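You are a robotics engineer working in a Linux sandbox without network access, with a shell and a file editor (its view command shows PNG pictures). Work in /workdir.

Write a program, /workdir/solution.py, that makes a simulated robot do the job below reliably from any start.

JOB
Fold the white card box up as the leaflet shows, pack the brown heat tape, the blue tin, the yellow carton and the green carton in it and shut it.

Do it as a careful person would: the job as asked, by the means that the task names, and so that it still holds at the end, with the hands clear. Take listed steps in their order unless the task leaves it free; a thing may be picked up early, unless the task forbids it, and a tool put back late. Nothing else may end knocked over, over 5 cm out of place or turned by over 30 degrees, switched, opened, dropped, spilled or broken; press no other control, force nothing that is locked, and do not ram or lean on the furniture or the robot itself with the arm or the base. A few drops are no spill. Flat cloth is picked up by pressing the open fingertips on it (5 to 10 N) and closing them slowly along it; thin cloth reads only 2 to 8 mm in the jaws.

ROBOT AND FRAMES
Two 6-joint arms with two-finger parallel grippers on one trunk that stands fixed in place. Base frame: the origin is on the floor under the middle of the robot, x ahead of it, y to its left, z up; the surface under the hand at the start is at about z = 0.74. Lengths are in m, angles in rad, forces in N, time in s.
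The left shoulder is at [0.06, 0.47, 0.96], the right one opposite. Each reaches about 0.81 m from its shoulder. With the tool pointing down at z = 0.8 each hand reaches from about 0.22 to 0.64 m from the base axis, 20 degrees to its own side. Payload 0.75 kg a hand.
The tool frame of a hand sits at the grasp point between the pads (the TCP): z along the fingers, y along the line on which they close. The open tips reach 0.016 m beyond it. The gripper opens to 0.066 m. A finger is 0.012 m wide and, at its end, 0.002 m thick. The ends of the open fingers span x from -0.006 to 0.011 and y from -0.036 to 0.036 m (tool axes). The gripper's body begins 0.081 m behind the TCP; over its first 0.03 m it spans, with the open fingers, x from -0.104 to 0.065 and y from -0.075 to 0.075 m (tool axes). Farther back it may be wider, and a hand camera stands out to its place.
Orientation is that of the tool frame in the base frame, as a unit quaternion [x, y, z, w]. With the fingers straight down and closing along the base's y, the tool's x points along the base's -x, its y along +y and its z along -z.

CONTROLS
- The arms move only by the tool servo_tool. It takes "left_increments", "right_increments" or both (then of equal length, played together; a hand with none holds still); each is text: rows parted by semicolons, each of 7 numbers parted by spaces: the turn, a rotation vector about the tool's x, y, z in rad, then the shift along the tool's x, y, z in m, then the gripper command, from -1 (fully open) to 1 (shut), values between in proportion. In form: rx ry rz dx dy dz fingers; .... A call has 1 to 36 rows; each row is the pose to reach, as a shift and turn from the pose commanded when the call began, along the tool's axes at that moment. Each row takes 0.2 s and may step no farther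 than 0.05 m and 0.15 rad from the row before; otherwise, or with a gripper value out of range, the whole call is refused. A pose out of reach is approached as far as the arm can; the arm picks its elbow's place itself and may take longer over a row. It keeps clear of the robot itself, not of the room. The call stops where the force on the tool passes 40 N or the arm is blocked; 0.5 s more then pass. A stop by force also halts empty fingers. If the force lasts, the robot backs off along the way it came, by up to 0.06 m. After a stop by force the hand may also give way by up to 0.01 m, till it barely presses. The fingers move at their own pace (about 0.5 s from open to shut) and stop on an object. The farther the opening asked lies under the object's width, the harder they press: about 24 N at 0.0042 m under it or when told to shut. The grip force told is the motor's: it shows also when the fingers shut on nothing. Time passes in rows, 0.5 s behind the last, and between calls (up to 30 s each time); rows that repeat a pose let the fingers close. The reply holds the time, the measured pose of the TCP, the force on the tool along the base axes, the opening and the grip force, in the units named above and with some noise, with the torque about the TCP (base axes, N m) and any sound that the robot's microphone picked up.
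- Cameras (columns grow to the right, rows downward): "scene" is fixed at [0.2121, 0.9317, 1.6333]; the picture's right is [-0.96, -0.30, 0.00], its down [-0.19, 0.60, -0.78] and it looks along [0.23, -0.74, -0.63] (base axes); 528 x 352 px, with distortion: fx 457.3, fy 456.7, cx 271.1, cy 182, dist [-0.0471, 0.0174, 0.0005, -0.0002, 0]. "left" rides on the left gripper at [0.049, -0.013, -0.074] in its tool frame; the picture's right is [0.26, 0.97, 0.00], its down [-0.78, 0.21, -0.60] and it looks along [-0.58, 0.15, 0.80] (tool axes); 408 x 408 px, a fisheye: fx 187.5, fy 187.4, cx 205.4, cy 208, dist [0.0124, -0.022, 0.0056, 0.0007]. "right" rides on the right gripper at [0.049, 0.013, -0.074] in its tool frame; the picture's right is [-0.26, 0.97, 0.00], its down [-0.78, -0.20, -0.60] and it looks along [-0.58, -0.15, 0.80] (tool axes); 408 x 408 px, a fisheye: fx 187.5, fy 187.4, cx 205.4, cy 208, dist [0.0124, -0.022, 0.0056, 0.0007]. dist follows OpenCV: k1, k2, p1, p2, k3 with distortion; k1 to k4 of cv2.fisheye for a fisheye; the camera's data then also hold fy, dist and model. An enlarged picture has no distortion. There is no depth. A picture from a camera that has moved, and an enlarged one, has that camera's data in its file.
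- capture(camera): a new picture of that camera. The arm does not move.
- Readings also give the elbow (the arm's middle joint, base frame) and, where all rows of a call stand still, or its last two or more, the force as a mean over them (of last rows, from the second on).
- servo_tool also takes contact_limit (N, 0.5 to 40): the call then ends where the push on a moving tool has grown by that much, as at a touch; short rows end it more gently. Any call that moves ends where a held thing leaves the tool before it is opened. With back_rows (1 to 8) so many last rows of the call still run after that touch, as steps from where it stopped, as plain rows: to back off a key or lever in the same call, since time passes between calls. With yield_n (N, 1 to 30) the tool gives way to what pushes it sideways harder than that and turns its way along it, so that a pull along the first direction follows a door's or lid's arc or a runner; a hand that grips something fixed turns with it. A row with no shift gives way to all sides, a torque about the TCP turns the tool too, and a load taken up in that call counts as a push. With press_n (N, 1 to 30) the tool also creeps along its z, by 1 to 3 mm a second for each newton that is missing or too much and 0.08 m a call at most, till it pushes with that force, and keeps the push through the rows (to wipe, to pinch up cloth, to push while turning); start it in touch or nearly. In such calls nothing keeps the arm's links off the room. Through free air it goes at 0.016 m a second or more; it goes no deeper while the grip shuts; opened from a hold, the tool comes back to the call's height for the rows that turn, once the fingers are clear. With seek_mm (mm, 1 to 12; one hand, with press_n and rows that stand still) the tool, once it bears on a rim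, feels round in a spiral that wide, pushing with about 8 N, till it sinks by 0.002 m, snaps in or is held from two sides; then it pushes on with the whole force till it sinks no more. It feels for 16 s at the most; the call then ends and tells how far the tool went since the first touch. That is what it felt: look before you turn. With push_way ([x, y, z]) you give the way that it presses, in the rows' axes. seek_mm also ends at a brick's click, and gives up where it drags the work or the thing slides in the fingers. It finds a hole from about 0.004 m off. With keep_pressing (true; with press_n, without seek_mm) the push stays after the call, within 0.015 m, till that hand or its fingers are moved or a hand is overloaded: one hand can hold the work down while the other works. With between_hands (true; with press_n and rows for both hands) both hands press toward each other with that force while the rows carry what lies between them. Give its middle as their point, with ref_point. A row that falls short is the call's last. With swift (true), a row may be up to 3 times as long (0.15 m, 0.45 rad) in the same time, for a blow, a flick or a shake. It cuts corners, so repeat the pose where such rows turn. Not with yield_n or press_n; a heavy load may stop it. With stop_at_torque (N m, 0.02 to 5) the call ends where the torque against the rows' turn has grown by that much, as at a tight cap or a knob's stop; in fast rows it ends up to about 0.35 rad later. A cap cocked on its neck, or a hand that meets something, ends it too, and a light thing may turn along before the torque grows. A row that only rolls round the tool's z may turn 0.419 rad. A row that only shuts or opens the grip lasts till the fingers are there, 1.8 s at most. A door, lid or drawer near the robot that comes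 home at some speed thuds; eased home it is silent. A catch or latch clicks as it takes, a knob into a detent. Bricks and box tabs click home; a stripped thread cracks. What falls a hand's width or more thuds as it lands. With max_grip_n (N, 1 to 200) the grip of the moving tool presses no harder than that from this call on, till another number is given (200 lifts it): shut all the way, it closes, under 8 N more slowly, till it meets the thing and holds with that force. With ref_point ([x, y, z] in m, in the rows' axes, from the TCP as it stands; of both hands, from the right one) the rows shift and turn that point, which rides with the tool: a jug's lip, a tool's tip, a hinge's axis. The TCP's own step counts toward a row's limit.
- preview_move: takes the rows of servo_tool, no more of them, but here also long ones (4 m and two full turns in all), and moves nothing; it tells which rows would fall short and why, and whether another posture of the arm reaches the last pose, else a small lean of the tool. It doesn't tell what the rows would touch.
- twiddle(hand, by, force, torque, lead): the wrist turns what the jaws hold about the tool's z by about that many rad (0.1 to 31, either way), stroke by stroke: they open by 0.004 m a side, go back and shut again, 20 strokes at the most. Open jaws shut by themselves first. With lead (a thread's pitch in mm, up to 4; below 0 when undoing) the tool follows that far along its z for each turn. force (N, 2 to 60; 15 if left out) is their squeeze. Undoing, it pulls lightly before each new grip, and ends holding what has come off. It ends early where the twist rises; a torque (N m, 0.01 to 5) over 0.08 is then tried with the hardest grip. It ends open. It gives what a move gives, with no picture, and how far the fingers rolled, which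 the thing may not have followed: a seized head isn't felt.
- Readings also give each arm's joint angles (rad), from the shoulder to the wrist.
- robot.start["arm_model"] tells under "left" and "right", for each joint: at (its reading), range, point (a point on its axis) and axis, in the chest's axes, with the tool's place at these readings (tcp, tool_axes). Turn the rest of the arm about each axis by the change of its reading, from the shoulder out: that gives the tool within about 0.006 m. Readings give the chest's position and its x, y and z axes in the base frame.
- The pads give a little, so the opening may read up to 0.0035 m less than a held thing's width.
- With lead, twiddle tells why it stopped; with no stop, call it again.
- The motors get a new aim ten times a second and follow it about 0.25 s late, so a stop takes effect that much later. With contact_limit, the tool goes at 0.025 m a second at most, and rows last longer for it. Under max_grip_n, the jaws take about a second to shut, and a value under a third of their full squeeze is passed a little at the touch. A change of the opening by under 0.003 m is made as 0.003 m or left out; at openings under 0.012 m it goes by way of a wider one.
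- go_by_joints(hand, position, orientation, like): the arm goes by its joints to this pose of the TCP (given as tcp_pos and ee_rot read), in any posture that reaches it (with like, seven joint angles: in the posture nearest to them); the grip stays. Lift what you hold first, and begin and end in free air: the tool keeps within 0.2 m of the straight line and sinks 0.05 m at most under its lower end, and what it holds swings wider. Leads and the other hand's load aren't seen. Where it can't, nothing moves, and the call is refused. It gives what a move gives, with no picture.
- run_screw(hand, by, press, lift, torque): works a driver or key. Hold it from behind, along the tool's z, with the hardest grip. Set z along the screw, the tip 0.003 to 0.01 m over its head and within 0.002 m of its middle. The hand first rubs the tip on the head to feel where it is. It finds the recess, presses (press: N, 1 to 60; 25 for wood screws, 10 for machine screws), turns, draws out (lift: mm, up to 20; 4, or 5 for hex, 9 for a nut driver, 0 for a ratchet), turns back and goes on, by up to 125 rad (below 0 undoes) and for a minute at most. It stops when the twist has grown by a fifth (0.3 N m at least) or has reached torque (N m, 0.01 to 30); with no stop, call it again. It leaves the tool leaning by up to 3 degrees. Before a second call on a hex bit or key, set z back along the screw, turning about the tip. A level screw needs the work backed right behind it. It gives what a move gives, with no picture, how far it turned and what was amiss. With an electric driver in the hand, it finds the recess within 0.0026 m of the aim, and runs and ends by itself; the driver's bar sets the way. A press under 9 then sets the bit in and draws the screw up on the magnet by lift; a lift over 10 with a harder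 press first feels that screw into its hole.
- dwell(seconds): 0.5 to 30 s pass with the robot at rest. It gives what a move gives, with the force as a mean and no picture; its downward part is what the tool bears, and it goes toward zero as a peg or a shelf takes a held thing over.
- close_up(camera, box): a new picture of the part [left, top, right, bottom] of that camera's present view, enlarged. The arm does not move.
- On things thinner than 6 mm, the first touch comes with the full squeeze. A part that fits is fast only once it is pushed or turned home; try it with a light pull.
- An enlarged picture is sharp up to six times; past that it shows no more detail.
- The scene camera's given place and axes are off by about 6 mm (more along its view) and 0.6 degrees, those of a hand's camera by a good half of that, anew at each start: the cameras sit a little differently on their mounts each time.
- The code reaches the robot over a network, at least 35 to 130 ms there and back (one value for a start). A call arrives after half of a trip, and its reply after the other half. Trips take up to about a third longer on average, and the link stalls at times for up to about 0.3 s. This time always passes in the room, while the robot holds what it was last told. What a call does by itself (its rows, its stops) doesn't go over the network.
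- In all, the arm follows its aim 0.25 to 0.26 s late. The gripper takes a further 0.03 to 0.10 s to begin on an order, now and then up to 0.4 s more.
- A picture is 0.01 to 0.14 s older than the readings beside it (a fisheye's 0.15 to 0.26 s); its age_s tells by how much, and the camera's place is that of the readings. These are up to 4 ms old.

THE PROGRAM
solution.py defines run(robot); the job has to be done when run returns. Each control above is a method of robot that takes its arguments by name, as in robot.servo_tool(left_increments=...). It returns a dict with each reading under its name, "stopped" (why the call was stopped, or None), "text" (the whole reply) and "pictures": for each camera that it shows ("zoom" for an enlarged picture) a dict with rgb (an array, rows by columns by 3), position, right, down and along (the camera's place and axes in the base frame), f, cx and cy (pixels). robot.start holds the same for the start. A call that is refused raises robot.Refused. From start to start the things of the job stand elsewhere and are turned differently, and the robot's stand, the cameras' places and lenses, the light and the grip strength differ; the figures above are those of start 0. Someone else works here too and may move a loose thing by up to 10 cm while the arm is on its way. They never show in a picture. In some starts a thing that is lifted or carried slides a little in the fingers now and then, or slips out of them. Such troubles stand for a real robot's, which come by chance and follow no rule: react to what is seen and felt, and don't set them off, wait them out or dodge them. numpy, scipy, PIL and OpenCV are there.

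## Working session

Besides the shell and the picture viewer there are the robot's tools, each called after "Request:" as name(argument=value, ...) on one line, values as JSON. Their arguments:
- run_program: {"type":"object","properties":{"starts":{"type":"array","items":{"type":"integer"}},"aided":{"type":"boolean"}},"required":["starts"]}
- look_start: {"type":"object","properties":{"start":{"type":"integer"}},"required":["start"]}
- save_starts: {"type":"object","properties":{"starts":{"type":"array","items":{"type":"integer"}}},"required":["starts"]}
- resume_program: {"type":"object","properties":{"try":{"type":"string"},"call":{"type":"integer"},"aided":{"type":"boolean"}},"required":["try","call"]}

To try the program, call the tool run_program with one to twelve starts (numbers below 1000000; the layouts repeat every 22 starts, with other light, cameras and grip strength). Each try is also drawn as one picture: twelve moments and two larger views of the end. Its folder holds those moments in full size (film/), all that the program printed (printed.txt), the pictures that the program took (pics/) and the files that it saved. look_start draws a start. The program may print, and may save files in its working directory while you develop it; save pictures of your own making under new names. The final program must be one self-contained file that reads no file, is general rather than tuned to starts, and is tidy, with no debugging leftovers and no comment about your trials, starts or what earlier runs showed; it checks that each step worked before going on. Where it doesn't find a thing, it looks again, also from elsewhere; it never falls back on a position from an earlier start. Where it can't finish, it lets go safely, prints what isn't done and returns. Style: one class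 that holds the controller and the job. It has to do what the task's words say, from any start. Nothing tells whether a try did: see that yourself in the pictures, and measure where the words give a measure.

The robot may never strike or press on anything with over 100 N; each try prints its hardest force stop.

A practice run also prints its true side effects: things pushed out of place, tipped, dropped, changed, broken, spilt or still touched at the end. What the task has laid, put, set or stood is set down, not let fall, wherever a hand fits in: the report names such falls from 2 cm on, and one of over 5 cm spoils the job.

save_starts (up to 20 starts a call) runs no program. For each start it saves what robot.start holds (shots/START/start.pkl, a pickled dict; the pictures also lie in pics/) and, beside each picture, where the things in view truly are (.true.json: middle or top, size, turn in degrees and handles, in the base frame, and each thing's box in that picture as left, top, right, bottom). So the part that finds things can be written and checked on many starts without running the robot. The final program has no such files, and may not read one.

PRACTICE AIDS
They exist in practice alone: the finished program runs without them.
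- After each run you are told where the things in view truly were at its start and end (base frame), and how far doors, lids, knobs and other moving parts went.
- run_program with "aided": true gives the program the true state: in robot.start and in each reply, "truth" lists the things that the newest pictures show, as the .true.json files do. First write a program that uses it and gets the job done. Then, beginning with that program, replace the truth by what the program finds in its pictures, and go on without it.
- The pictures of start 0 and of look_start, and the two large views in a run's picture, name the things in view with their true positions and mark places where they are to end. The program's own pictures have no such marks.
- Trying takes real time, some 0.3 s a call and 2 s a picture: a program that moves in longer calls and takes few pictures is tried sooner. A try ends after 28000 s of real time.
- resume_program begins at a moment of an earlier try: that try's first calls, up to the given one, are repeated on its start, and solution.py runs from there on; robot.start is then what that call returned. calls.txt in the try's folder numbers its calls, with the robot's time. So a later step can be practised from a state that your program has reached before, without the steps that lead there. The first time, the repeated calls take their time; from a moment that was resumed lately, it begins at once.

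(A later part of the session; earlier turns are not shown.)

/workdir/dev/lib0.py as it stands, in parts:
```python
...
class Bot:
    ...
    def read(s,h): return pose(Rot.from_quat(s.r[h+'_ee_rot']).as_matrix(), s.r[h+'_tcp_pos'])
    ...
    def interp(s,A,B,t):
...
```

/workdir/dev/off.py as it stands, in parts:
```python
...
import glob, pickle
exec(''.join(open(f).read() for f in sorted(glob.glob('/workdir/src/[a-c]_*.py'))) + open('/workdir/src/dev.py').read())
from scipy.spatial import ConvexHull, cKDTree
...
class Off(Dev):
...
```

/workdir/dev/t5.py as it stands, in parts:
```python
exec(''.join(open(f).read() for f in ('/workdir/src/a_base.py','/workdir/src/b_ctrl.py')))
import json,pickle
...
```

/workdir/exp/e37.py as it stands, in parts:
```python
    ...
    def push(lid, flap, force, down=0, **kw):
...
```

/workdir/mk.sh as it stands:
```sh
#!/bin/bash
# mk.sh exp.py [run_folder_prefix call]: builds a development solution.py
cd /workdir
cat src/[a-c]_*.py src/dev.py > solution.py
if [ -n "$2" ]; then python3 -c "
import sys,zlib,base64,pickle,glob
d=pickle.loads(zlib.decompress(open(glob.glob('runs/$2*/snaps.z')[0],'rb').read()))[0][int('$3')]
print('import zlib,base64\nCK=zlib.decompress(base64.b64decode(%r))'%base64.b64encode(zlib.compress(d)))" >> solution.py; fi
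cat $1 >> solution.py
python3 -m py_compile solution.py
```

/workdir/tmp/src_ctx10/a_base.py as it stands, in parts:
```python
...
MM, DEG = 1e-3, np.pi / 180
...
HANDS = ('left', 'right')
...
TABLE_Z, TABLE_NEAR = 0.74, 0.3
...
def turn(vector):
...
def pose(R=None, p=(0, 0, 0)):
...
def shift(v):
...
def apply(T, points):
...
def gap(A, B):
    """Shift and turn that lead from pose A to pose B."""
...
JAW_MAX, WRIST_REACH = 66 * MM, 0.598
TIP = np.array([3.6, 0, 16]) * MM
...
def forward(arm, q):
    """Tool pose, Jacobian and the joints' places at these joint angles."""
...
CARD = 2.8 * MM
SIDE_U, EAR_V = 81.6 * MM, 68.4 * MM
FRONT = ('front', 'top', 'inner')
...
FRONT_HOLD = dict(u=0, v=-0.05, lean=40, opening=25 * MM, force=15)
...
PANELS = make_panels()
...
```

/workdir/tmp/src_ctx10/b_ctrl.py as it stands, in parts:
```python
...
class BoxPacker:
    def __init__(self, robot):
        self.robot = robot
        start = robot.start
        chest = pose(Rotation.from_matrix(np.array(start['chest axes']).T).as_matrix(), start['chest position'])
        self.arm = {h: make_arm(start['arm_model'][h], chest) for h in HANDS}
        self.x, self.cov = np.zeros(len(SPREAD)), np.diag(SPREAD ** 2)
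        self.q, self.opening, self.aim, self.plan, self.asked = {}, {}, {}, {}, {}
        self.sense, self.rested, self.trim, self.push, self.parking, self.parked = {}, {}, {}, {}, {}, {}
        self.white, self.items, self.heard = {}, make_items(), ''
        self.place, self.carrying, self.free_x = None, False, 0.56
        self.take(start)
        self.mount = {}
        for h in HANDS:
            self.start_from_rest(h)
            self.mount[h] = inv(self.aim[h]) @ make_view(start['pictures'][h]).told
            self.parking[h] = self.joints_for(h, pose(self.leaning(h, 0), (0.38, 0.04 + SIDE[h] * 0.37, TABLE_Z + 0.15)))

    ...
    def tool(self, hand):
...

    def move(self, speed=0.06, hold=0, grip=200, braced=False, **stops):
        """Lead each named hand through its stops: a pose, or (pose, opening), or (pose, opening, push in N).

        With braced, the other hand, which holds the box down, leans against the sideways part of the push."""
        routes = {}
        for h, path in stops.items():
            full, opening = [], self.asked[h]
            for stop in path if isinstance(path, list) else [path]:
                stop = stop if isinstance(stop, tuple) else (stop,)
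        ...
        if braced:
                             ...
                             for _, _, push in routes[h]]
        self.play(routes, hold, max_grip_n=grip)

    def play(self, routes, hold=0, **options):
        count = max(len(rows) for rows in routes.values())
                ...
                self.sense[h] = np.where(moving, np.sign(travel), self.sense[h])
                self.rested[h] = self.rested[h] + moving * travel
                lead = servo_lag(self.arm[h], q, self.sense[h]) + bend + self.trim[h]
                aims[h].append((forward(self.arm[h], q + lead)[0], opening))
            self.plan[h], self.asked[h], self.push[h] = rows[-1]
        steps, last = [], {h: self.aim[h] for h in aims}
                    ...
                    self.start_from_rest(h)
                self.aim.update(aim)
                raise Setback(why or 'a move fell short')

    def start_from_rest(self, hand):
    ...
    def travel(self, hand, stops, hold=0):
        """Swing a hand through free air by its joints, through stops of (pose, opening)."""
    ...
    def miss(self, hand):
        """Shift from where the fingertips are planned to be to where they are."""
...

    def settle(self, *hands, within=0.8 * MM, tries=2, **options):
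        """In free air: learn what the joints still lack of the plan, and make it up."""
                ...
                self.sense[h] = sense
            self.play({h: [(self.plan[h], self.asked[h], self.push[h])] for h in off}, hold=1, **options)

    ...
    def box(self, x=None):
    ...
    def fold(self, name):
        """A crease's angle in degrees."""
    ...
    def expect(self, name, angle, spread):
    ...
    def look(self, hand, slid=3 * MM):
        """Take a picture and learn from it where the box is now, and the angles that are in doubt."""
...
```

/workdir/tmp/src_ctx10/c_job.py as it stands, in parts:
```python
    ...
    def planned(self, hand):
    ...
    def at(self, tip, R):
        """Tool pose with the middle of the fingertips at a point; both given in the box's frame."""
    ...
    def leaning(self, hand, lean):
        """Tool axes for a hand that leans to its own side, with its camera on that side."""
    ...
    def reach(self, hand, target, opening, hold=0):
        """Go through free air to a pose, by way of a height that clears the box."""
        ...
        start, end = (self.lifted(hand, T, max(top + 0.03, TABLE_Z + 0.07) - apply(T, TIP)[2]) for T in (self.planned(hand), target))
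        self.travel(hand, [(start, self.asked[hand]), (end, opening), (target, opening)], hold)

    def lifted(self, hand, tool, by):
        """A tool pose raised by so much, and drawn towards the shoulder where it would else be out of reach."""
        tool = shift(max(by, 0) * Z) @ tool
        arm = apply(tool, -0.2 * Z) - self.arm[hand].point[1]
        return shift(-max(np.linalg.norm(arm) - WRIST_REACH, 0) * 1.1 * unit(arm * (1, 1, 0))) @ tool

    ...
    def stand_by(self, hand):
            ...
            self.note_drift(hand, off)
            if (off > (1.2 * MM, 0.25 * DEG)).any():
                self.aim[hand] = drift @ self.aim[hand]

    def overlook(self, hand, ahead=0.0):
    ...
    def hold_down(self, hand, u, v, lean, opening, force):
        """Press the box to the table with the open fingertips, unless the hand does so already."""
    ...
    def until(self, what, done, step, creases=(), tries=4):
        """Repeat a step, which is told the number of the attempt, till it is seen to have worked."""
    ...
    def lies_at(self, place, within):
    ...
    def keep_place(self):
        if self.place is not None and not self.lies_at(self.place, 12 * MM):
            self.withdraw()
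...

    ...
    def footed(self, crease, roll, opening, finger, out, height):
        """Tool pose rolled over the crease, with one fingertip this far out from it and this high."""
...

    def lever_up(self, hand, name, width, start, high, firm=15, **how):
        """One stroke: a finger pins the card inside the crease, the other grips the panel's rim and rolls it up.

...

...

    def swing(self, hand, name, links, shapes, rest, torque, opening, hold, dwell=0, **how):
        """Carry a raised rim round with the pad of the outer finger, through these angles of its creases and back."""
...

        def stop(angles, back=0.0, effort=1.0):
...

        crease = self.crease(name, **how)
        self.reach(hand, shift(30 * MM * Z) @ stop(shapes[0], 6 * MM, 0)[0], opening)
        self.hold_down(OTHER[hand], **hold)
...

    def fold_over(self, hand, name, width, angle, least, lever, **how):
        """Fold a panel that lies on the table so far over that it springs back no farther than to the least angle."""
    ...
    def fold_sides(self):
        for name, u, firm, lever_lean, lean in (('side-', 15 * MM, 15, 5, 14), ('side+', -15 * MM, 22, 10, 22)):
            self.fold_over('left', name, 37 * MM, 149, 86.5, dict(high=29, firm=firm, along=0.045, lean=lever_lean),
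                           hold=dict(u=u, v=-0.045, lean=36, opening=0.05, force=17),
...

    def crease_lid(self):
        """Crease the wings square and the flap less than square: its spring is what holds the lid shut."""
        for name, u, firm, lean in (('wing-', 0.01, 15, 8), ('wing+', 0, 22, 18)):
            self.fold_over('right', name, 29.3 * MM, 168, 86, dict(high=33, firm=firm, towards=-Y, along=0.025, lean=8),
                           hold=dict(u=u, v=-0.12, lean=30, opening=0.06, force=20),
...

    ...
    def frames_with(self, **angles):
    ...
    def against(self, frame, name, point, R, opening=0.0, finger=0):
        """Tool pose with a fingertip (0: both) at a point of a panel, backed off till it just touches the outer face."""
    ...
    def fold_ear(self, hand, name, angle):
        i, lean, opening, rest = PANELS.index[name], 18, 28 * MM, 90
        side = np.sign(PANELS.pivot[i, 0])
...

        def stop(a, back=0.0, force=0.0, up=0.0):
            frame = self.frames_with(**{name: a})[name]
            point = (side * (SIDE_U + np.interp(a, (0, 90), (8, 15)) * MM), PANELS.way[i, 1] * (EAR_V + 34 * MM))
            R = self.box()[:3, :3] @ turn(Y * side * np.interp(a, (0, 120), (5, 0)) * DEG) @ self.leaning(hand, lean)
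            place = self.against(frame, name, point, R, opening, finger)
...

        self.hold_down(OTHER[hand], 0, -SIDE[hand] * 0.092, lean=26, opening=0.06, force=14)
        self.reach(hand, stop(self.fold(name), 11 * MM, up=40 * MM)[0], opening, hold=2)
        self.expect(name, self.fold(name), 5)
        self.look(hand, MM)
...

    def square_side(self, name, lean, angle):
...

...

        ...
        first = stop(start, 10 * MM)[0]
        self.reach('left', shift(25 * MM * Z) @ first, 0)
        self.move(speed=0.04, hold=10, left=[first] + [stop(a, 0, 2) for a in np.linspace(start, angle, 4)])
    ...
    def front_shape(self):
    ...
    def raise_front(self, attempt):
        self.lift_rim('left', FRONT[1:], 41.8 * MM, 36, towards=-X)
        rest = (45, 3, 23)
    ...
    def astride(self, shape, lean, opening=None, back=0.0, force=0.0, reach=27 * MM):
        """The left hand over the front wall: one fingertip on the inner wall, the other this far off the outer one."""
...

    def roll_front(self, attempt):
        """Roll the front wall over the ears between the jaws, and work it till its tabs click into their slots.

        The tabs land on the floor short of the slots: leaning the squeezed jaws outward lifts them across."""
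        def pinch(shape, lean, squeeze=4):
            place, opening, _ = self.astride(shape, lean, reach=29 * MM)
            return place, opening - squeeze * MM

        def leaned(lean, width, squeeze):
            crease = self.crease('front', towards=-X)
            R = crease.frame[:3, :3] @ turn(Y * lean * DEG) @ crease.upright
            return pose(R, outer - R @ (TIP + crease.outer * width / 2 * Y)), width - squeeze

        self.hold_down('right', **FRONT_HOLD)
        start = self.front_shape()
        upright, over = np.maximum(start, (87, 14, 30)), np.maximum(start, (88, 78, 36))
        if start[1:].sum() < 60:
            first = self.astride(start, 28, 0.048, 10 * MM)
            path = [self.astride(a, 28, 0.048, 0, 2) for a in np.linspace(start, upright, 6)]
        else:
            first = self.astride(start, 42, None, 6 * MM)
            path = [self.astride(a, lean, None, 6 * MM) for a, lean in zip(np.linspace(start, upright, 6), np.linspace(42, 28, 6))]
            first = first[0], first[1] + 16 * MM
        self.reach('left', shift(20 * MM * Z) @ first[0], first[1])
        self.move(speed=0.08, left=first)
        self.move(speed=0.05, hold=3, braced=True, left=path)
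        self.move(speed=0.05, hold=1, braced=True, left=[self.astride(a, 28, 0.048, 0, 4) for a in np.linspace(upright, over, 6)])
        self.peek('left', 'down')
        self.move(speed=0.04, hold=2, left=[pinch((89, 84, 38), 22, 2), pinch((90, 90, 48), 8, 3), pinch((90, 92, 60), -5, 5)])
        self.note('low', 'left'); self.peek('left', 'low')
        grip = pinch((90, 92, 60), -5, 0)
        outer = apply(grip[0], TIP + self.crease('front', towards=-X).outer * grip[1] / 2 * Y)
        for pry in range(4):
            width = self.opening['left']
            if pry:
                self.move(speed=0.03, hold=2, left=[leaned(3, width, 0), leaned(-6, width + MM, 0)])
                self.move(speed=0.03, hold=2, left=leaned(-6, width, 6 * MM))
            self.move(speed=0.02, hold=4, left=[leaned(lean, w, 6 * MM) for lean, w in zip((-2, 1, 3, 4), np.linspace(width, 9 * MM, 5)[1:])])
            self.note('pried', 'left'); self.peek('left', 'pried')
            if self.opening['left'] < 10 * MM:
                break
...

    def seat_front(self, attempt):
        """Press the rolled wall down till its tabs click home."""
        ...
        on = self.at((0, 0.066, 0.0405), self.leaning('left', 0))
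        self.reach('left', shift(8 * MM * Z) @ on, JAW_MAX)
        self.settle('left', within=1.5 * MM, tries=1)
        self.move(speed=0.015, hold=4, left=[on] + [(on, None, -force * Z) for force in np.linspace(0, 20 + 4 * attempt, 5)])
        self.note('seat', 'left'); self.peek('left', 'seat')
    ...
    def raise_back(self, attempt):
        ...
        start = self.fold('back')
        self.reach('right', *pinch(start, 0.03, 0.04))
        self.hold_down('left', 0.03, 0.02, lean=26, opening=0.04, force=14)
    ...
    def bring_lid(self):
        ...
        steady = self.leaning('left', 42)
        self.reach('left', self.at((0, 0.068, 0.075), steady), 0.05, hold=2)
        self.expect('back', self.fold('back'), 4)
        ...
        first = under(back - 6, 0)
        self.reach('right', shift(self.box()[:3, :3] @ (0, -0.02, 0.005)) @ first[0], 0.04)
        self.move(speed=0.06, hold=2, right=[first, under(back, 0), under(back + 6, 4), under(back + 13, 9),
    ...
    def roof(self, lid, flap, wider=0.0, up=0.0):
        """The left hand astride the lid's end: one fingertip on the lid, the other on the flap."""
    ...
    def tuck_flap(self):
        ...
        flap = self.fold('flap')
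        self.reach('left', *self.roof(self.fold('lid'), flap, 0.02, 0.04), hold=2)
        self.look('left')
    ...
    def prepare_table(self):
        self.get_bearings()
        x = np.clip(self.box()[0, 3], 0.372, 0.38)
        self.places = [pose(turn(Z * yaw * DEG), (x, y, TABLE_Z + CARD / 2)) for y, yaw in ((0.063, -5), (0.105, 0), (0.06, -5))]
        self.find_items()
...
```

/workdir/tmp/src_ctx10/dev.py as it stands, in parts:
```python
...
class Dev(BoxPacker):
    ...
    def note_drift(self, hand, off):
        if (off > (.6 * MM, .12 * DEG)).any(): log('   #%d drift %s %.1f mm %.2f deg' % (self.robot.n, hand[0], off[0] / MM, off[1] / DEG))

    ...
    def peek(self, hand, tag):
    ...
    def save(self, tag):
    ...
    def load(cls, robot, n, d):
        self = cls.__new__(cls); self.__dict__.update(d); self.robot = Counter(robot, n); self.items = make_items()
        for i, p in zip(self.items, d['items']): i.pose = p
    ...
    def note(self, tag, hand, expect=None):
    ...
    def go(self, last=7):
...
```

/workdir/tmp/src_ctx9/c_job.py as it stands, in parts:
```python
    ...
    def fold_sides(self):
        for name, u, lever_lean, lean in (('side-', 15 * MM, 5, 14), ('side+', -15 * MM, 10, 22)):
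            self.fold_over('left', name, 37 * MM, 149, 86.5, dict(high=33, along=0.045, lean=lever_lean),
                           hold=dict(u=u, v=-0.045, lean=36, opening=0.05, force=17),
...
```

```bash
cd /workdir && python3 - <<'EOF'
import re
p='src/b_ctrl.py'; s=open(p).read()
s=s.replace("""        self.place, self.carrying, self.free_x = None, False, 0.56
""","""        self.place, self.carrying, self.free_x, self.interrupted = None, False, 0.56, set()
""")
s=s.replace("""    def move(self, speed=0.06, hold=0, grip=200, braced=False, **stops):
        \"\"\"Lead each named hand through its stops: a pose, or (pose, opening), or (pose, opening, push in N).

        With braced, the other hand, which holds the box down, leans against the sideways part of the push.\"\"\"""",
"""    def move(self, speed=0.06, hold=0, grip=200, braced=False, firm=False, **stops):
        \"\"\"Lead each named hand through its stops: a pose, or (pose, opening), or (pose, opening, push in N).

        With braced, the other hand, which holds the box down, leans against the sideways part of the push.
        With firm, the shoulder's friction adds to a downward push and never takes from it.\"\"\"""")
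s=s.replace("self.play(routes, hold, max_grip_n=grip)","self.play(routes, hold, firm, max_grip_n=grip)")
s=s.replace("def play(self, routes, hold=0, **options):","def play(self, routes, hold=0, firm=False, **options):")
s=s.replace("""                self.rested[h] = self.rested[h] + moving * travel
""","""                self.rested[h] = self.rested[h] + moving * travel
                if firm and push[2] < 0:
                    self.sense[h][1] = np.sign(forward(self.arm[h], q)[1][2, 1] * push[2])
""")
s=s.replace("""                self.aim.update(aim)
                raise""","""                self.aim.update(aim)
                self.interrupted = set(HANDS)
                raise""")
open(p,'w').write(s)

p='src/c_job.py'; s=open(p).read()
s=s.replace("""        self.travel(hand, [(start, self.asked[hand]), (end, opening), (target, opening)], hold)
""","""        self.travel(hand, [(start, self.asked[hand]), (end, opening), (target, opening)], hold)

    def arrive(self, hand, target, opening, hold=1):
        \"\"\"Reach a pose close to the box, and make up what the arm lacks of it.\"\"\"
        self.reach(hand, target, opening, hold)
        self.settle(hand, within=2 * MM, tries=1, hold=hold)
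""")
s=s.replace("""        \"\"\"Park a hand. It always comes in the same way, so its readings there tell which pose stands commanded.\"\"\"""",
"""        \"\"\"Park a hand. It always comes in the same way, so its readings there tell which pose a stop has left commanded.\"\"\"""")
s=s.replace("""            if (off > (1.2 * MM, 0.25 * DEG)).any():
                self.aim[hand] = drift @ self.aim[hand]
""","""            if hand in self.interrupted and (off > (5 * MM, 0.8 * DEG)).any():
                self.aim[hand] = drift @ self.aim[hand]
            self.interrupted.discard(hand)
""")
a=s.index("    def lever_up("); b=s.index("    def swing(")
s=s[:a]+'''    def lever_up(self, hand, name, width, start, attempt, high, **how):
        """One stroke: a finger pins the card inside the crease, the other grips the panel's rim and rolls it up.

        The pinning finger has to press harder than the jaws squeeze, or it slides. The roll starts slowly,
        so that the other finger bites as it leaves the table. Each attempt grips a little differently."""
        inset, low, squeeze = 10 * MM, (-4, -4.7, -3.5)[attempt % 3], (11, 13)[attempt % 2]
        press = squeeze + 4

        def rim(roll, angle):
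            corner = turn(-Y * angle * DEG) @ (width, 0, -CARD / 2) - (-inset, 0, CARD / 2)
            across, _, up = turn(Y * roll * DEG) @ corner
            return across - 0.095 * max(up, 0), up

        def pinned(roll, opening, height=CARD / 2):
            return self.footed(crease, roll, opening, crease.inner, -inset - MM, height)

        def stroke(roll, force=press):
            angles = np.arange(roll, roll + 90)
            opening = rim(roll, angles[np.argmin([abs(rim(roll, a)[1] - rim(low, start)[1]) for a in angles])])[0]
            return pinned(roll, opening - MM), opening - 9 * MM, -force * Z

        def beside(roll, off, height):
            return self.footed(crease, roll, opening, crease.outer, opening - inset + off, height), opening

        crease, opening = self.crease(name, **how), rim(low, start)[0]
        if np.linalg.norm(gap(self.planned(hand), beside(-7, 6 * MM, 25 * MM)[0])[:3]) > 30 * MM:
            self.reach(hand, *beside(-7, 6 * MM, 25 * MM), hold=2)
            self.look(hand)
            crease = self.crease(name, **how)
        self.move(speed=0.06, hold=1, **{hand: [beside(-7, 6 * MM, height * MM) for height in (22, 9, 6)]})
        self.settle(hand, within=MM)
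        self.note('hover ' + name, hand)
        self.move(speed=0.02, hold=1, firm=True, **{hand: [beside(-7, 5 * MM, -CARD / 2), beside(-6, -MM, -CARD / 2)]
                                                    + [(pinned(low - 0.3, opening), opening, -force * Z) for force in (0, 7, press)]})
        self.move(speed=0.07, hold=2, firm=True, grip=squeeze, **{hand: stroke(low)})
        self.note('squeezed ' + name, hand, opening)
        rolls = np.r_[np.linspace(low, 0, 11)[1:], np.linspace(4, high, 7)]
        self.move(speed=0.07, firm=True, grip=squeeze, **{hand: [stroke(roll) for roll in rolls]})
        self.note('top', hand, stroke(high)[1] + 9 * MM)
        widths = np.linspace(self.opening[hand], opening + 8 * MM, 6)
        self.move(speed=0.1, hold=2, grip=squeeze, **{hand: [stroke(roll, 10) for roll in np.linspace(high, 9, 4)[1:]]
                                                      + [(pinned(8, w), w, -force * Z) for w, force in zip(widths, (7, 4, 2, 0, 0, 0))]
                                                      + [pinned(6, widths[-1], 5 * MM), pinned(0, widths[-1], 25 * MM)]})

    def lift_rim(self, hand, names, width, **how):
        """Lever a flat panel (the last of these creases) till its rim stays far enough off the table to be caught."""
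        def slope():
            return sum(self.fold(name) for name in names)

        def stroke(attempt):
            self.lever_up(hand, names[0], width, max(slope(), 0), attempt, **how)
            for name in names:
                self.expect(name, 10 / len(names), 7)
            self.look(hand)

        self.until(f'lifting the {names[-1]} panel', lambda: slope() > 8, stroke, names, tries=10)

'''+s[b:]
s=s.replace("self.reach(hand, shift(30 * MM * Z) @ stop(shapes[0], 6 * MM, 0)[0], opening)","self.arrive(hand, shift(20 * MM * Z) @ stop(shapes[0], 6 * MM, 0)[0], opening)")
s=s.replace("""        for name, u, firm, lever_lean, lean in (('side-', 15 * MM, 15, 5, 14), ('side+', -15 * MM, 22, 10, 22)):
            self.fold_over('left', name, 37 * MM, 149, 86.5, dict(high=29, firm=firm, along=0.045, lean=lever_lean),""",
"""        for name, u, lever_lean, lean in (('side-', 15 * MM, 5, 14), ('side+', -15 * MM, 10, 22)):
            self.fold_over('left', name, 37 * MM, 149, 86.5, dict(high=29, along=0.045, lean=lever_lean),""")
s=s.replace("""        for name, u, firm, lean in (('wing-', 0.01, 15, 8), ('wing+', 0, 22, 18)):
            self.fold_over('right', name, 29.3 * MM, 168, 86, dict(high=33, firm=firm, towards=-Y, along=0.025, lean=8),""",
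"""        for name, u, lever_lean, lean in (('wing-', 0.01, 3, 8), ('wing+', 0, 8, 18)):
            self.fold_over('right', name, 29.3 * MM, 168, 86, dict(high=33, towards=-Y, along=0.025, lean=lever_lean),""")
s=s.replace("self.lift_rim('left', FRONT[1:], 41.8 * MM, 36, towards=-X)","self.lift_rim('left', FRONT[1:], 41.8 * MM, high=36, towards=-X)")
# ears
s=s.replace("i, lean, opening, rest = PANELS.index[name], 18, 28 * MM, 90","i, lean, rest = PANELS.index[name], 18, 90")
s=s.replace("""            frame = self.frames_with(**{name: a})[name]
            point = (side * (SIDE_U""","""            frame, opening = self.frames_with(**{name: a})[name], np.interp(a, (-20, 30), (38, 28)) * MM
            point = (side * (SIDE_U""")
s=s.replace("np.interp(a, (0, 120), (5, 0)) * DEG) @ self.leaning(hand, lean)","np.interp(a, (-30, 0, 120), (2, 5, 0)) * DEG) @ self.leaning(hand, lean)")
s=s.replace("""        self.reach(hand, stop(self.fold(name), 11 * MM, up=40 * MM)[0], opening, hold=2)
""","""        self.arrive(hand, *stop(self.fold(name), 11 * MM, up=40 * MM)[:2], hold=2)
""")
s=s.replace("self.reach('left', shift(25 * MM * Z) @ first, 0)","self.arrive('left', shift(25 * MM * Z) @ first, 0)")
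s=s.replace("self.reach('right', *pinch(start, 0.03, 0.04))","self.arrive('right', *pinch(start, 0.03, 0.04))")
s=s.replace("self.reach('left', self.at((0, 0.068, 0.075), steady), 0.05, hold=2)","self.arrive('left', self.at((0, 0.068, 0.075), steady), 0.05, hold=2)")
s=s.replace("self.reach('right', shift(self.box()[:3, :3] @ (0, -0.02, 0.005)) @ first[0], 0.04)","self.arrive('right', shift(self.box()[:3, :3] @ (0, -0.02, 0.005)) @ first[0], 0.04)")
s=s.replace("self.reach('left', *self.roof(self.fold('lid'), flap, 0.02, 0.04), hold=2)","self.arrive('left', *self.roof(self.fold('lid'), flap, 0.02, 0.04), hold=2)")
s=s.replace("""        self.reach('left', shift(8 * MM * Z) @ on, JAW_MAX)
        self.settle('left', within=1.5 * MM, tries=1)
""","""        self.arrive('left', shift(8 * MM * Z) @ on, JAW_MAX)
""")
s=s.replace("x = np.clip(self.box()[0, 3], 0.372, 0.38)\n        self.places = [pose(turn(Z * yaw * DEG), (x, y,","self.places = [pose(turn(Z * yaw * DEG), (0.379, y,")
s=s.replace("self.lies_at(self.place, 12 * MM)","self.lies_at(self.place, 11 * MM)")
a=s.index("    def roll_front("); b=s.index("    def seat_front(")
s=s[:a]+'''    def roll_front(self, attempt):
        """Roll the front wall over the ears, till the jaws hold it between them."""
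        def pinch(shape, lean, squeeze):
            place, opening, _ = self.astride(shape, lean, reach=29 * MM)
            return place, opening - squeeze * MM

        def outside(front, back=0.0, force=0.0):
            frame, crease = self.frames_with(front=front)['front'], self.crease('front', towards=-X)
            R = crease.frame[:3, :3] @ turn(Y * 32 * DEG) @ crease.upright
            place = self.against(frame, 'front', (0, 0.1), R, 0.056, crease.outer)
            return shift(-back * frame[:3, 2]) @ place, 0.056, force * frame[:3, 2]

        self.hold_down('right', **FRONT_HOLD)
        start = self.front_shape()
        upright, over = np.maximum(start, (87, 14, 30)), np.maximum(start, (88, 78, 36))
        if start[1:].sum() < 60:
            first = self.astride(start, 28, 0.048, 10 * MM)
            path = [self.astride(a, 28, 0.048, 0, 2) for a in np.linspace(start, upright, 6)]
            further = [self.astride(a, 28, 0.048, 0, 4) for a in np.linspace(upright, over, 6)]
        else:
            first = outside(start[0], 7 * MM)
            path = [outside(a, 0, 3) for a in np.linspace(start[0], 87, 6)]
            further = [self.astride(upright, 28, None, 5 * MM)] + [pinch(a, 28, 2) for a in np.linspace(upright, over, 4)]
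        self.arrive('left', shift(25 * MM * Z) @ first[0], first[1])
        self.move(speed=0.08, left=first)
        self.move(speed=0.05, hold=3, braced=True, left=path)
        self.move(speed=0.05, hold=1, braced=True, left=further)
        self.peek('left', 'down')
        shapes = np.maximum(start, [(89, 84, 38), (90, 90, 48), (90, 92, 60)])
        self.move(speed=0.04, hold=2, left=[pinch(*stop) for stop in zip(shapes, (22, 8, -5), (2, 3, 5))])
        self.note('low', 'left'); self.peek('left', 'low')
        self.lock_front()
        for name, angle, spread in zip(FRONT, (70, 65, 75), (14, 12, 20)):
            self.expect(name, angle, spread)
        for side in '+-':
            self.expect('front ear' + side, 89, 3)
        self.look('left')

    def lock_front(self):
        """Work the wall between the jaws till its tabs click into their slots, then let it go.

        The tabs land on the floor short of the slots: leaning the squeezed jaws outward lifts them across,
        and leaning them inward pushes them in."""
        def leaned(lean, width, squeeze, push=0.0):
            R = crease.frame[:3, :3] @ turn(Y * lean * DEG) @ crease.upright
            return pose(R, outer - R @ (TIP + crease.outer * width / 2 * Y)), width - squeeze, -push * Z

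        crease, shut, pushes = self.crease('front', towards=-X), 9 * MM, [0, 10, 18]
        for attempt in range(10):
            width = self.opening['left']
            outer = apply(self.tool('left'), TIP + crease.outer * width / 2 * Y)
            outer[2] = min(outer[2], TABLE_Z + 22 * MM)
            if width < shut + 1.2 * MM:
                self.move(speed=0.02, hold=5, left=[leaned(-5, shut, shut), leaned(-6, shut, shut, pushes.pop(0))])
                self.note('back', 'left'); self.peek('left', 'back')
                if self.heard.count('click') >= 2 or not pushes:
                    break
            else:
                if attempt:
                    self.move(speed=0.03, hold=2, left=[leaned(3, width, 0), leaned(-6, width + MM, 0)])
                    self.move(speed=0.03, hold=2, left=leaned(-6, width, 6 * MM))
                widths = np.linspace(width, shut, 5)[1:]
                self.move(speed=0.02, hold=4, left=[leaned(lean, w, 6 * MM) for lean, w in zip((-2, 1, 3, 4), widths)])
                self.note('pried', 'left'); self.peek('left', 'pried')
        width = self.opening['left']
        held = leaned(0, width, 0)[0]
        self.move(speed=0.03, hold=2, left=[(held, width + 3 * MM), (shift(10 * MM * Z) @ held, width + 5 * MM),
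                                            (shift(22 * MM * Z) @ held, JAW_MAX)])
        self.move(speed=0.08, hold=2, left=shift(65 * MM * Z) @ held)

'''+s[b:]
open(p,'w').write(s)
p='src/b_ctrl.py'; s=open(p).read()
s=s.replace("def settle(self, *hands, within=0.8 * MM, tries=2, **options):","def settle(self, *hands, within=0.8 * MM, tries=2, hold=1, **options):")
s=s.replace("for h in off}, hold=1, **options)","for h in off}, hold, **options)")
open(p,'w').write(s)
p='src/dev.py'; s=open(p).read()
s=s.replace("if (off > (.6 * MM, .12 * DEG)).any(): log","if (off > (4 * MM, .7 * DEG)).any(): log")
s=s.replace("self.__dict__.update(d); self.robot","self.interrupted = set(); self.__dict__.update(d); self.robot")
open(p,'w').write(s)
EOF
grep -n "low l" runs/071_start5/log.txt | head -1; python3 - <<'EOF'
exec(open('/workdir/dev/off.py').read())
import zlib
for s,n in ((5,396),(10,245),(0,237),(13,223),(18,305)):
    S=pickle.loads(zlib.decompress(open('/workdir/runs/071_start%d/snaps.z'%s,'rb').read()))[0]
    j=Off.load(SimpleNamespace(start=None,Refused=None),*pickle.loads(S[n]))
    c=j.crease('front',towards=-X)
    print(s,(apply(j.tool('left'),TIP+c.outer*j.opening['left']/2*Y)[2]-TABLE_Z)*1000)
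EOF
cat dev/off.py | head -40
```

```text
30:   #61 follow l w 50.2/3N miss [-1.6 -1.2 -0.0] F [-6  0 -8]
5 19.089631794313
10 18.783428301367145
0 17.43832231094078
13 15.682482825069567
18 18.305273780716224
"""offline(start, box) -> a Dev whose moves are only checked for reach and clearance. usage: exec(open('dev/off.py').read())"""
import glob, pickle
exec(''.join(open(f).read() for f in sorted(glob.glob('/workdir/src/[a-c]_*.py'))) + open('/workdir/src/dev.py').read())
from scipy.spatial import ConvexHull, cKDTree
def _box(x, y, z, step=5):
    g = np.array(np.meshgrid(*[np.linspace(a, b, int((b - a) / step) + 2) for a, b in (x, y, z)])).reshape(3, -1).T
    lo, hi = g.min(0), g.max(0)
    return g[((g == lo) | (g == hi)).any(1)] * MM
BODY = {'rail': _box((-22, 22), (-75, 75), (-110, -81)), 'dummy': _box((-106, -55), (-22, 22), (-135, -84)), 'cam': _box((30, 65), (-25, 25), (-100, -66)), 'palm': _box((-40, 40), (-40, 40), (-230, -110))}
def hand_points(opening):
    out = dict(BODY)
    for s in (1, -1):
        r = finger_corners(s, opening).reshape(4, 4, 3); pts = []
        for a, b in zip(r, r[1:]):
            for t in np.linspace(0, 1, 14):
                c = a + t * (b - a)
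                for i, k in ((0, 1), (1, 3), (3, 2), (2, 0)): pts += [c[i] + w * (c[k] - c[i]) for w in (0, .25, .5, .75)]
        out['f%+d' % s] = np.array(pts)
    return out
class Off(Dev):
    quiet = False; talk = True; working = (); current = None
    def play(self, routes, hold=0, **options):
        import inspect
        worst = {}
        def see(k, d, what):
            if k not in worst or d < worst[k][0]: worst[k] = (d, what)
        self.last_hand = list(routes)[0]; n = max(len(r) for r in routes.values()); self.rows += n + hold; self.robot.n += 1
        for k in range(n):
            was = {h: apply(self.tool(h), TIP) for h in routes}
            for h, rows in routes.items():
                self.plan[h], self.asked[h], self.push[h] = rows[min(k, len(rows) - 1)]
                self.q[h], self.opening[h] = self.plan[h], max(self.asked[h], 0)
                T, _, pts = forward(self.arm[h], self.q[h])
                self.elbow = min(self.elbow, self.q[h][2]); see('wristbend', abs(self.q[h][4]) / DEG * MM, h[0]); see('elbow', self.q[h][2] / DEG * MM, h[0])
            if self.quiet: continue
            P = {h: {n_: apply(self.tool(h), p) for n_, p in hand_points(self.opening[h]).items()} for h in HANDS}
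            names = {h: np.concatenate([[n_] * len(p) for n_, p in P[h].items()]) for h in HANDS}
            A = {h: np.concatenate(list(P[h].values())) for h in HANDS}
            for h in HANDS:
                p = apply(inv(self.tool(h)), A[OTHER[h]])
```

```bash
cd /workdir && grep -n "def lock_front\|def arrive\|firm" src/*.py | head -20
cat > exp/e60.py <<'EOF'


def job(j):
    j.lock_front()
    j.peek('left', 'released')
    j.save('locked')
    j.heard = ''
EOF
./mk.sh exp/e60.py 071_start5 396 && echo built
```

```text
src/b_ctrl.py:108:    def move(self, speed=0.06, hold=0, grip=200, braced=False, firm=False, **stops):
src/b_ctrl.py:112:        With firm, the shoulder's friction adds to a downward push and never takes from it."""
src/b_ctrl.py:127:        self.play(routes, hold, firm, max_grip_n=grip)
src/b_ctrl.py:129:    def play(self, routes, hold=0, firm=False, **options):
src/b_ctrl.py:140:                if firm and push[2] < 0:
src/c_job.py:21:    def arrive(self, hand, target, opening, hold=1):
src/c_job.py:239:        self.move(speed=0.02, hold=1, firm=True, **{hand: [beside(-7, 5 * MM, -CARD / 2), beside(-6, -MM, -CARD / 2)]
src/c_job.py:241:        self.move(speed=0.07, hold=2, firm=True, grip=squeeze, **{hand: stroke(low)})
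src/c_job.py:244:        self.move(speed=0.07, firm=True, grip=squeeze, **{hand: [stroke(roll) for roll in rolls]})
src/c_job.py:459:    def lock_front(self):
built
```

Request:
resume_program(try="071_start5", call=396, aided=true)

```text
start 5: the program ran to its end; ended at 824 s after 41 calls; force stops 0; side effects: spares box is still touched; picture: runs/072_start5/film.png
truly, at the start (base frame, m): white card box middle [0.387, 0.117, 0.741], turned 172.0 degrees; brown heat tape middle [0.576, 0.212, 0.748], turned -169.0 degrees; white card box inside top [0.387, 0.115, 0.743], turned 172.0 degrees; blue tin middle [0.576, 0.119, 0.748], turned -124.0 degrees; yellow carton middle [0.582, -0.018, 0.748], turned -59.0 degrees; green carton middle [0.568, -0.123, 0.748], turned -132.0 degrees; white card box lid middle [0.363, -0.058, 0.741], turned to 0.0 degrees (shut 90.0, open 0.0); white card box right lid wing middle [0.272, -0.048, 0.741], turned to 0.0 degrees (shut 90.0, open 0.0); white card box lid flap middle [0.352, -0.138, 0.741], turned to 0.0 degrees (shut 90.0, open 0.0); white card box back wall middle [0.374, 0.027, 0.741], turned to -0.0 degrees (shut 90.0, open 0.0); white card box left lid wing middle [0.453, -0.073, 0.741], turned to 0.0 degrees (shut 90.0, open 0.0); white card box right back ear middle [0.275, 0.042, 0.741], turned to 0.0 degrees (shut 90.0, open 0.0); white card box left back ear middle [0.474, 0.014, 0.741], turned to 0.0 degrees (shut 90.0, open 0.0); white card box right side middle [0.287, 0.131, 0.741], turned to 0.0 degrees (shut 90.0, open 0.0); white card box left side middle [0.487, 0.103, 0.741], turned to 0.0 degrees (shut 90.0, open 0.0); white card box right front ear middle [0.3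, 0.222, 0.741], turned to 0.0 degrees (shut 90.0, open 0.0)
truly, at the end (base frame, m): white card box middle [0.383, 0.046, 0.741], turned 174.0 degrees; brown heat tape middle [0.576, 0.212, 0.748], turned -169.0 degrees; white card box inside top [0.383, 0.044, 0.743], turned 174.0 degrees; blue tin middle [0.576, 0.119, 0.748], turned -124.0 degrees; yellow carton middle [0.582, -0.018, 0.748], turned -59.0 degrees; green carton middle [0.568, -0.123, 0.748], turned -132.0 degrees; white card box back wall middle [0.374, -0.045, 0.742], turned to 0.5 degrees (shut 90.0, open 0.0); white card box inner wall middle [0.391, 0.123, 0.79], turned to 32.9 degrees (shut 90.0, open 0.0); white card box right back ear middle [0.315, -0.016, 0.762], turned to 91.4 degrees (shut 90.0, open 0.0); white card box left back ear middle [0.437, -0.03, 0.761], turned to 86.0 degrees (shut 90.0, open 0.0); white card box wall top middle [0.392, 0.139, 0.775], turned to 57.0 degrees (shut 90.0, open 0.0); white card box front wall middle [0.391, 0.128, 0.757], turned to 52.4 degrees (shut 90.0, open 0.0); white card box right side middle [0.3, 0.054, 0.761], turned to 85.3 degrees (shut 90.0, open 0.0); white card box right front ear middle [0.33, 0.12, 0.762], turned to 87.3 degrees (shut 90.0, open 0.0); white card box left side middle [0.465, 0.038, 0.761], turned to 87.5 degrees (shut 90.0, open 0.0); white card box left front ear middle [0.448, 0.108, 0.761], turned to 89.1 degrees (shut 90.0, open 0.0)
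truly, parts that move: white card box lid turns from 90 (shut) to 0 (open) degrees: 0 at the start, -0.1 to 0.2 on the way, 0 at the end; white card box right lid wing turns from 90 (shut) to 0 (open) degrees: 0 at the start, 0 to 0.5 on the way, 0.5 at the end; white card box lid flap turns from 90 (shut) to 0 (open) degrees: 0 at the start, 0 to 0.3 on the way, 0.3 at the end; white card box back wall turns from 90 (shut) to 0 (open) degrees: -0 at the start, -0.3 to 0.6 on the way, 0.5 at the end; white card box left lid wing turns from 90 (shut) to 0 (open) degrees: 0 at the start, 0 to 0.4 on the way, 0.3 at the end; white card box right back ear turns from 90 (shut) to 0 (open) degrees: 0 at the start, -27 to 167.2 on the way, 91.4 at the end; white card box left back ear turns from 90 (shut) to 0 (open) degrees: 0 at the start, -28.3 to 158.2 on the way, 86 at the end; white card box right side turns from 90 (shut) to 0 (open) degrees: 0 at the start, 0 to 145.6 on the way, 85.3 at the end
```

```bash
cd /workdir && cut -c1-150 runs/072_start5/log.txt
```

```text
   #397 pried l w 16.0/17N miss [-1.9 -3.9  0.6] F [ 11 -12  -8]
  #398 pried | front 88 | inner 61 (T+2 -5)
   #401 pried l w 13.9/15N miss [-1.1 -2.4  5.6] F [ 8 -7 -2]
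  #402 pried | inner 59 (T+2 -5)
   #405 pried l w 12.6/16N miss [-1.0 -1.7  5.8] F [ 9 -8 -3]
  #406 pried (T+2 -5)
   #409 pried l w 12.1/24N miss [-0.7 -1.6  6.6] F [ 7 -7  0]
  #410 pried (T+2 -5)
   #413 pried l w 12.2/24N miss [-0.4 -1.7  6.2] F [ 7 -6  0]
  #414 pried (T+2 -5)
   #417 pried l w 12.1/24N miss [-0.6 -1.5  6.5] F [ 5 -6 -1]
  #418 pried (T+2 -5)
   #421 pried l w 12.1/24N miss [-0.3 -1.5  6.5] F [ 8 -7  1]
  #422 pried (T+2 -5)
   #425 pried l w 12.1/24N miss [-0.2 -1.7  6.5] F [ 5 -5  0]
  #426 pried (T+2 -5)
   #429 pried l w 12.1/24N miss [-0.4 -1.7  6.6] F [ 6 -6  1]
  #430 pried (T+2 -5)
   #433 pried l w 12.1/24N miss [ 0.0 -1.6  6.4] F [ 6 -7  0]
  #434 pried (T+2 -5)
  #437 released | front 52 | top 57 | inner 33 | side+ 88 | side- 85 | front ear- 87 (T+2 -5)
CHECKPOINT locked call 437 t 823.9
CHECKPOINT end call 437 t 823.9
```

```bash
cd /workdir && python3 - <<'EOF'
p='src/c_job.py'; s=open(p).read()
a=s.index("    def lock_front("); b=s.index("    def seat_front(")
s=s[:a]+'''    def lock_front(self):
        """Work the wall between the jaws till its tabs click into their slots, then let it go.

        The tabs land on the floor short of the slots. Squeezing the wall at its very foot, and leaning the jaws
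        outward, gets them across; leaning the jaws inward then pushes them in."""
        def leaned(lean, width, squeeze=0.0, push=0.0):
            R = crease.frame[:3, :3] @ turn(Y * lean * DEG) @ crease.upright
            return pose(R, outer - R @ (TIP + crease.outer * width / 2 * Y)), width - squeeze, -push * Z

        crease, shut, pushes = self.crease('front', towards=-X), 9 * MM, [0, 8, 16]
        outer = apply(crease.frame, (CARD / 2, 0, 7 * MM))
        self.move(speed=0.03, hold=2, left=leaned(-5, 25 * MM))
        outer[2] -= np.clip(self.miss('left')[2], -3 * MM, 6 * MM)
        self.move(speed=0.03, hold=1, left=leaned(-5, 25 * MM))
        self.note('deep', 'left'); self.peek('left', 'deep')
        for attempt in range(8):
            width = self.opening['left']
            if width < shut + 1.2 * MM:
                self.move(speed=0.02, hold=5, left=[leaned(-5, shut, shut), leaned(-6, shut, shut, pushes.pop(0))])
                self.note('back', 'left'); self.peek('left', 'back')
                if self.heard.count('click') >= 2 or not pushes:
                    break
            else:
                self.move(speed=0.03, hold=1, left=leaned(-5, width, -MM))
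                widths = np.linspace(width, shut, 7)[1:]
                self.move(speed=0.02, hold=4, left=[leaned(lean, w, 6 * MM) for lean, w in zip((-5, -5, -4, -2, 1, 3), widths)])
                self.note('pried', 'left'); self.peek('left', 'pried')
        width = self.opening['left']
        held = leaned(0, width)[0]
        self.move(speed=0.03, hold=2, left=[(held, width + 3 * MM), (shift(18 * MM * Z) @ held, width + 6 * MM),
                                            (shift(32 * MM * Z) @ held, JAW_MAX)])
        self.move(speed=0.08, hold=2, left=shift(74 * MM * Z) @ held)

'''+s[b:]
open(p,'w').write(s)
EOF
./mk.sh exp/e60.py 071_start5 396
```

```text
(no output)
```

Request:
resume_program(try="071_start5", call=396, aided=true)

```text
start 5: the program ran to its end; ended at 770 s after 11 calls; force stops 0; side effects: spares box is still touched; picture: runs/073_start5/film.png
truly, at the start (base frame, m): white card box middle [0.387, 0.117, 0.741], turned 172.0 degrees; brown heat tape middle [0.576, 0.212, 0.748], turned -169.0 degrees; white card box inside top [0.387, 0.115, 0.743], turned 172.0 degrees; blue tin middle [0.576, 0.119, 0.748], turned -124.0 degrees; yellow carton middle [0.582, -0.018, 0.748], turned -59.0 degrees; green carton middle [0.568, -0.123, 0.748], turned -132.0 degrees; white card box lid middle [0.363, -0.058, 0.741], turned to 0.0 degrees (shut 90.0, open 0.0); white card box right lid wing middle [0.272, -0.048, 0.741], turned to 0.0 degrees (shut 90.0, open 0.0); white card box lid flap middle [0.352, -0.138, 0.741], turned to 0.0 degrees (shut 90.0, open 0.0); white card box back wall middle [0.374, 0.027, 0.741], turned to -0.0 degrees (shut 90.0, open 0.0); white card box left lid wing middle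 [0.453, -0.073, 0.741], turned to 0.0 degrees (shut 90.0, open 0.0); white card box right back ear middle [0.275, 0.042, 0.741], turned to 0.0 degrees (shut 90.0, open 0.0); white card box left back ear middle [0.474, 0.014, 0.741], turned to 0.0 degrees (shut 90.0, open 0.0); white card box right side middle [0.287, 0.131, 0.741], turned to 0.0 degrees (shut 90.0, open 0.0); white card box left side middle [0.487, 0.103, 0.741], turned to 0.0 degrees (shut 90.0, open 0.0); white card box right front ear middle [0.3, 0.222, 0.741], turned to 0.0 degrees (shut 90.0, open 0.0)
truly, at the end (base frame, m): white card box middle [0.384, 0.045, 0.741], turned 174.0 degrees; brown heat tape middle [0.576, 0.212, 0.748], turned -169.0 degrees; white card box inside top [0.384, 0.044, 0.743], turned 174.0 degrees; blue tin middle [0.576, 0.119, 0.748], turned -124.0 degrees; yellow carton middle [0.582, -0.018, 0.748], turned -59.0 degrees; green carton middle [0.568, -0.123, 0.748], turned -132.0 degrees; white card box back wall middle [0.374, -0.045, 0.741], turned to 0.3 degrees (shut 90.0, open 0.0); white card box wall top middle [0.391, 0.113, 0.78], turned to 78.7 degrees (shut 90.0, open 0.0); white card box right back ear middle [0.317, -0.016, 0.761], turned to 91.5 degrees (shut 90.0, open 0.0); white card box left back ear middle [0.436, -0.031, 0.761], turned to 86.1 degrees (shut 90.0, open 0.0); white card box inner wall middle [0.391, 0.11, 0.762], turned to 100.0 degrees (shut 90.0, open 0.0); white card box front wall middle [0.392, 0.117, 0.761], turned to 89.3 degrees (shut 90.0, open 0.0); white card box right side middle [0.302, 0.054, 0.761], turned to 88.3 degrees (shut 90.0, open 0.0); white card box left side middle [0.465, 0.036, 0.761], turned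 to 88.3 degrees (shut 90.0, open 0.0); white card box lid middle [0.365, -0.13, 0.742], turned to -0.2 degrees (shut 90.0, open 0.0); white card box right lid wing middle [0.274, -0.123, 0.742], turned to 0.4 degrees (shut 90.0, open 0.0)
truly, parts that move: white card box lid turns from 90 (shut) to 0 (open) degrees: 0 at the start, -0.2 to 0 on the way, -0.2 at the end; white card box right lid wing turns from 90 (shut) to 0 (open) degrees: 0 at the start, 0 to 0.4 on the way, 0.4 at the end; white card box lid flap turns from 90 (shut) to 0 (open) degrees: 0 at the start, 0 to 0 on the way, 0 at the end; white card box back wall turns from 90 (shut) to 0 (open) degrees: -0 at the start, -0 to 0.3 on the way, 0.3 at the end; white card box left lid wing turns from 90 (shut) to 0 (open) degrees: 0 at the start, 0 to 0 on the way, 0 at the end; white card box right back ear turns from 90 (shut) to 0 (open) degrees: 0 at the start, 0 to 91.5 on the way, 91.5 at the end; white card box left back ear turns from 90 (shut) to 0 (open) degrees: 0 at the start, 0 to 86.1 on the way, 86.1 at the end; white card box right side turns from 90 (shut) to 0 (open) degrees: 0 at the start, 0 to 90.1 on the way, 88.3 at the end
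```

```bash
cd /workdir && cut -c1-150 $(ls -d runs/*_start5 | tail -1)/log.txt
```

```text
   #398 deep l w 25.9/4N miss [ 0.2 -0.6  6.4] F [-7  8  7]
  #399 deep | front 90 | inner 55 (T+3 -5)
   #401 pried l w 8.8/15N miss [ 0.3 -1.5  6.6] F [ 7 -6 -1]
  #402 pried | top 71 | inner 109 | side+ 88 | side- 88 (T+3 -6)
  #403 heard: click, click
   #403 back l w 8.8/24N miss [ 0.5 -0.8  6.7] F [-7  8  8]
  #404 back | top 79 | inner 101 (T+3 -6)
  #407 released (T+3 -6)
CHECKPOINT locked call 407 t 770.1
CHECKPOINT end call 407 t 770.1
```

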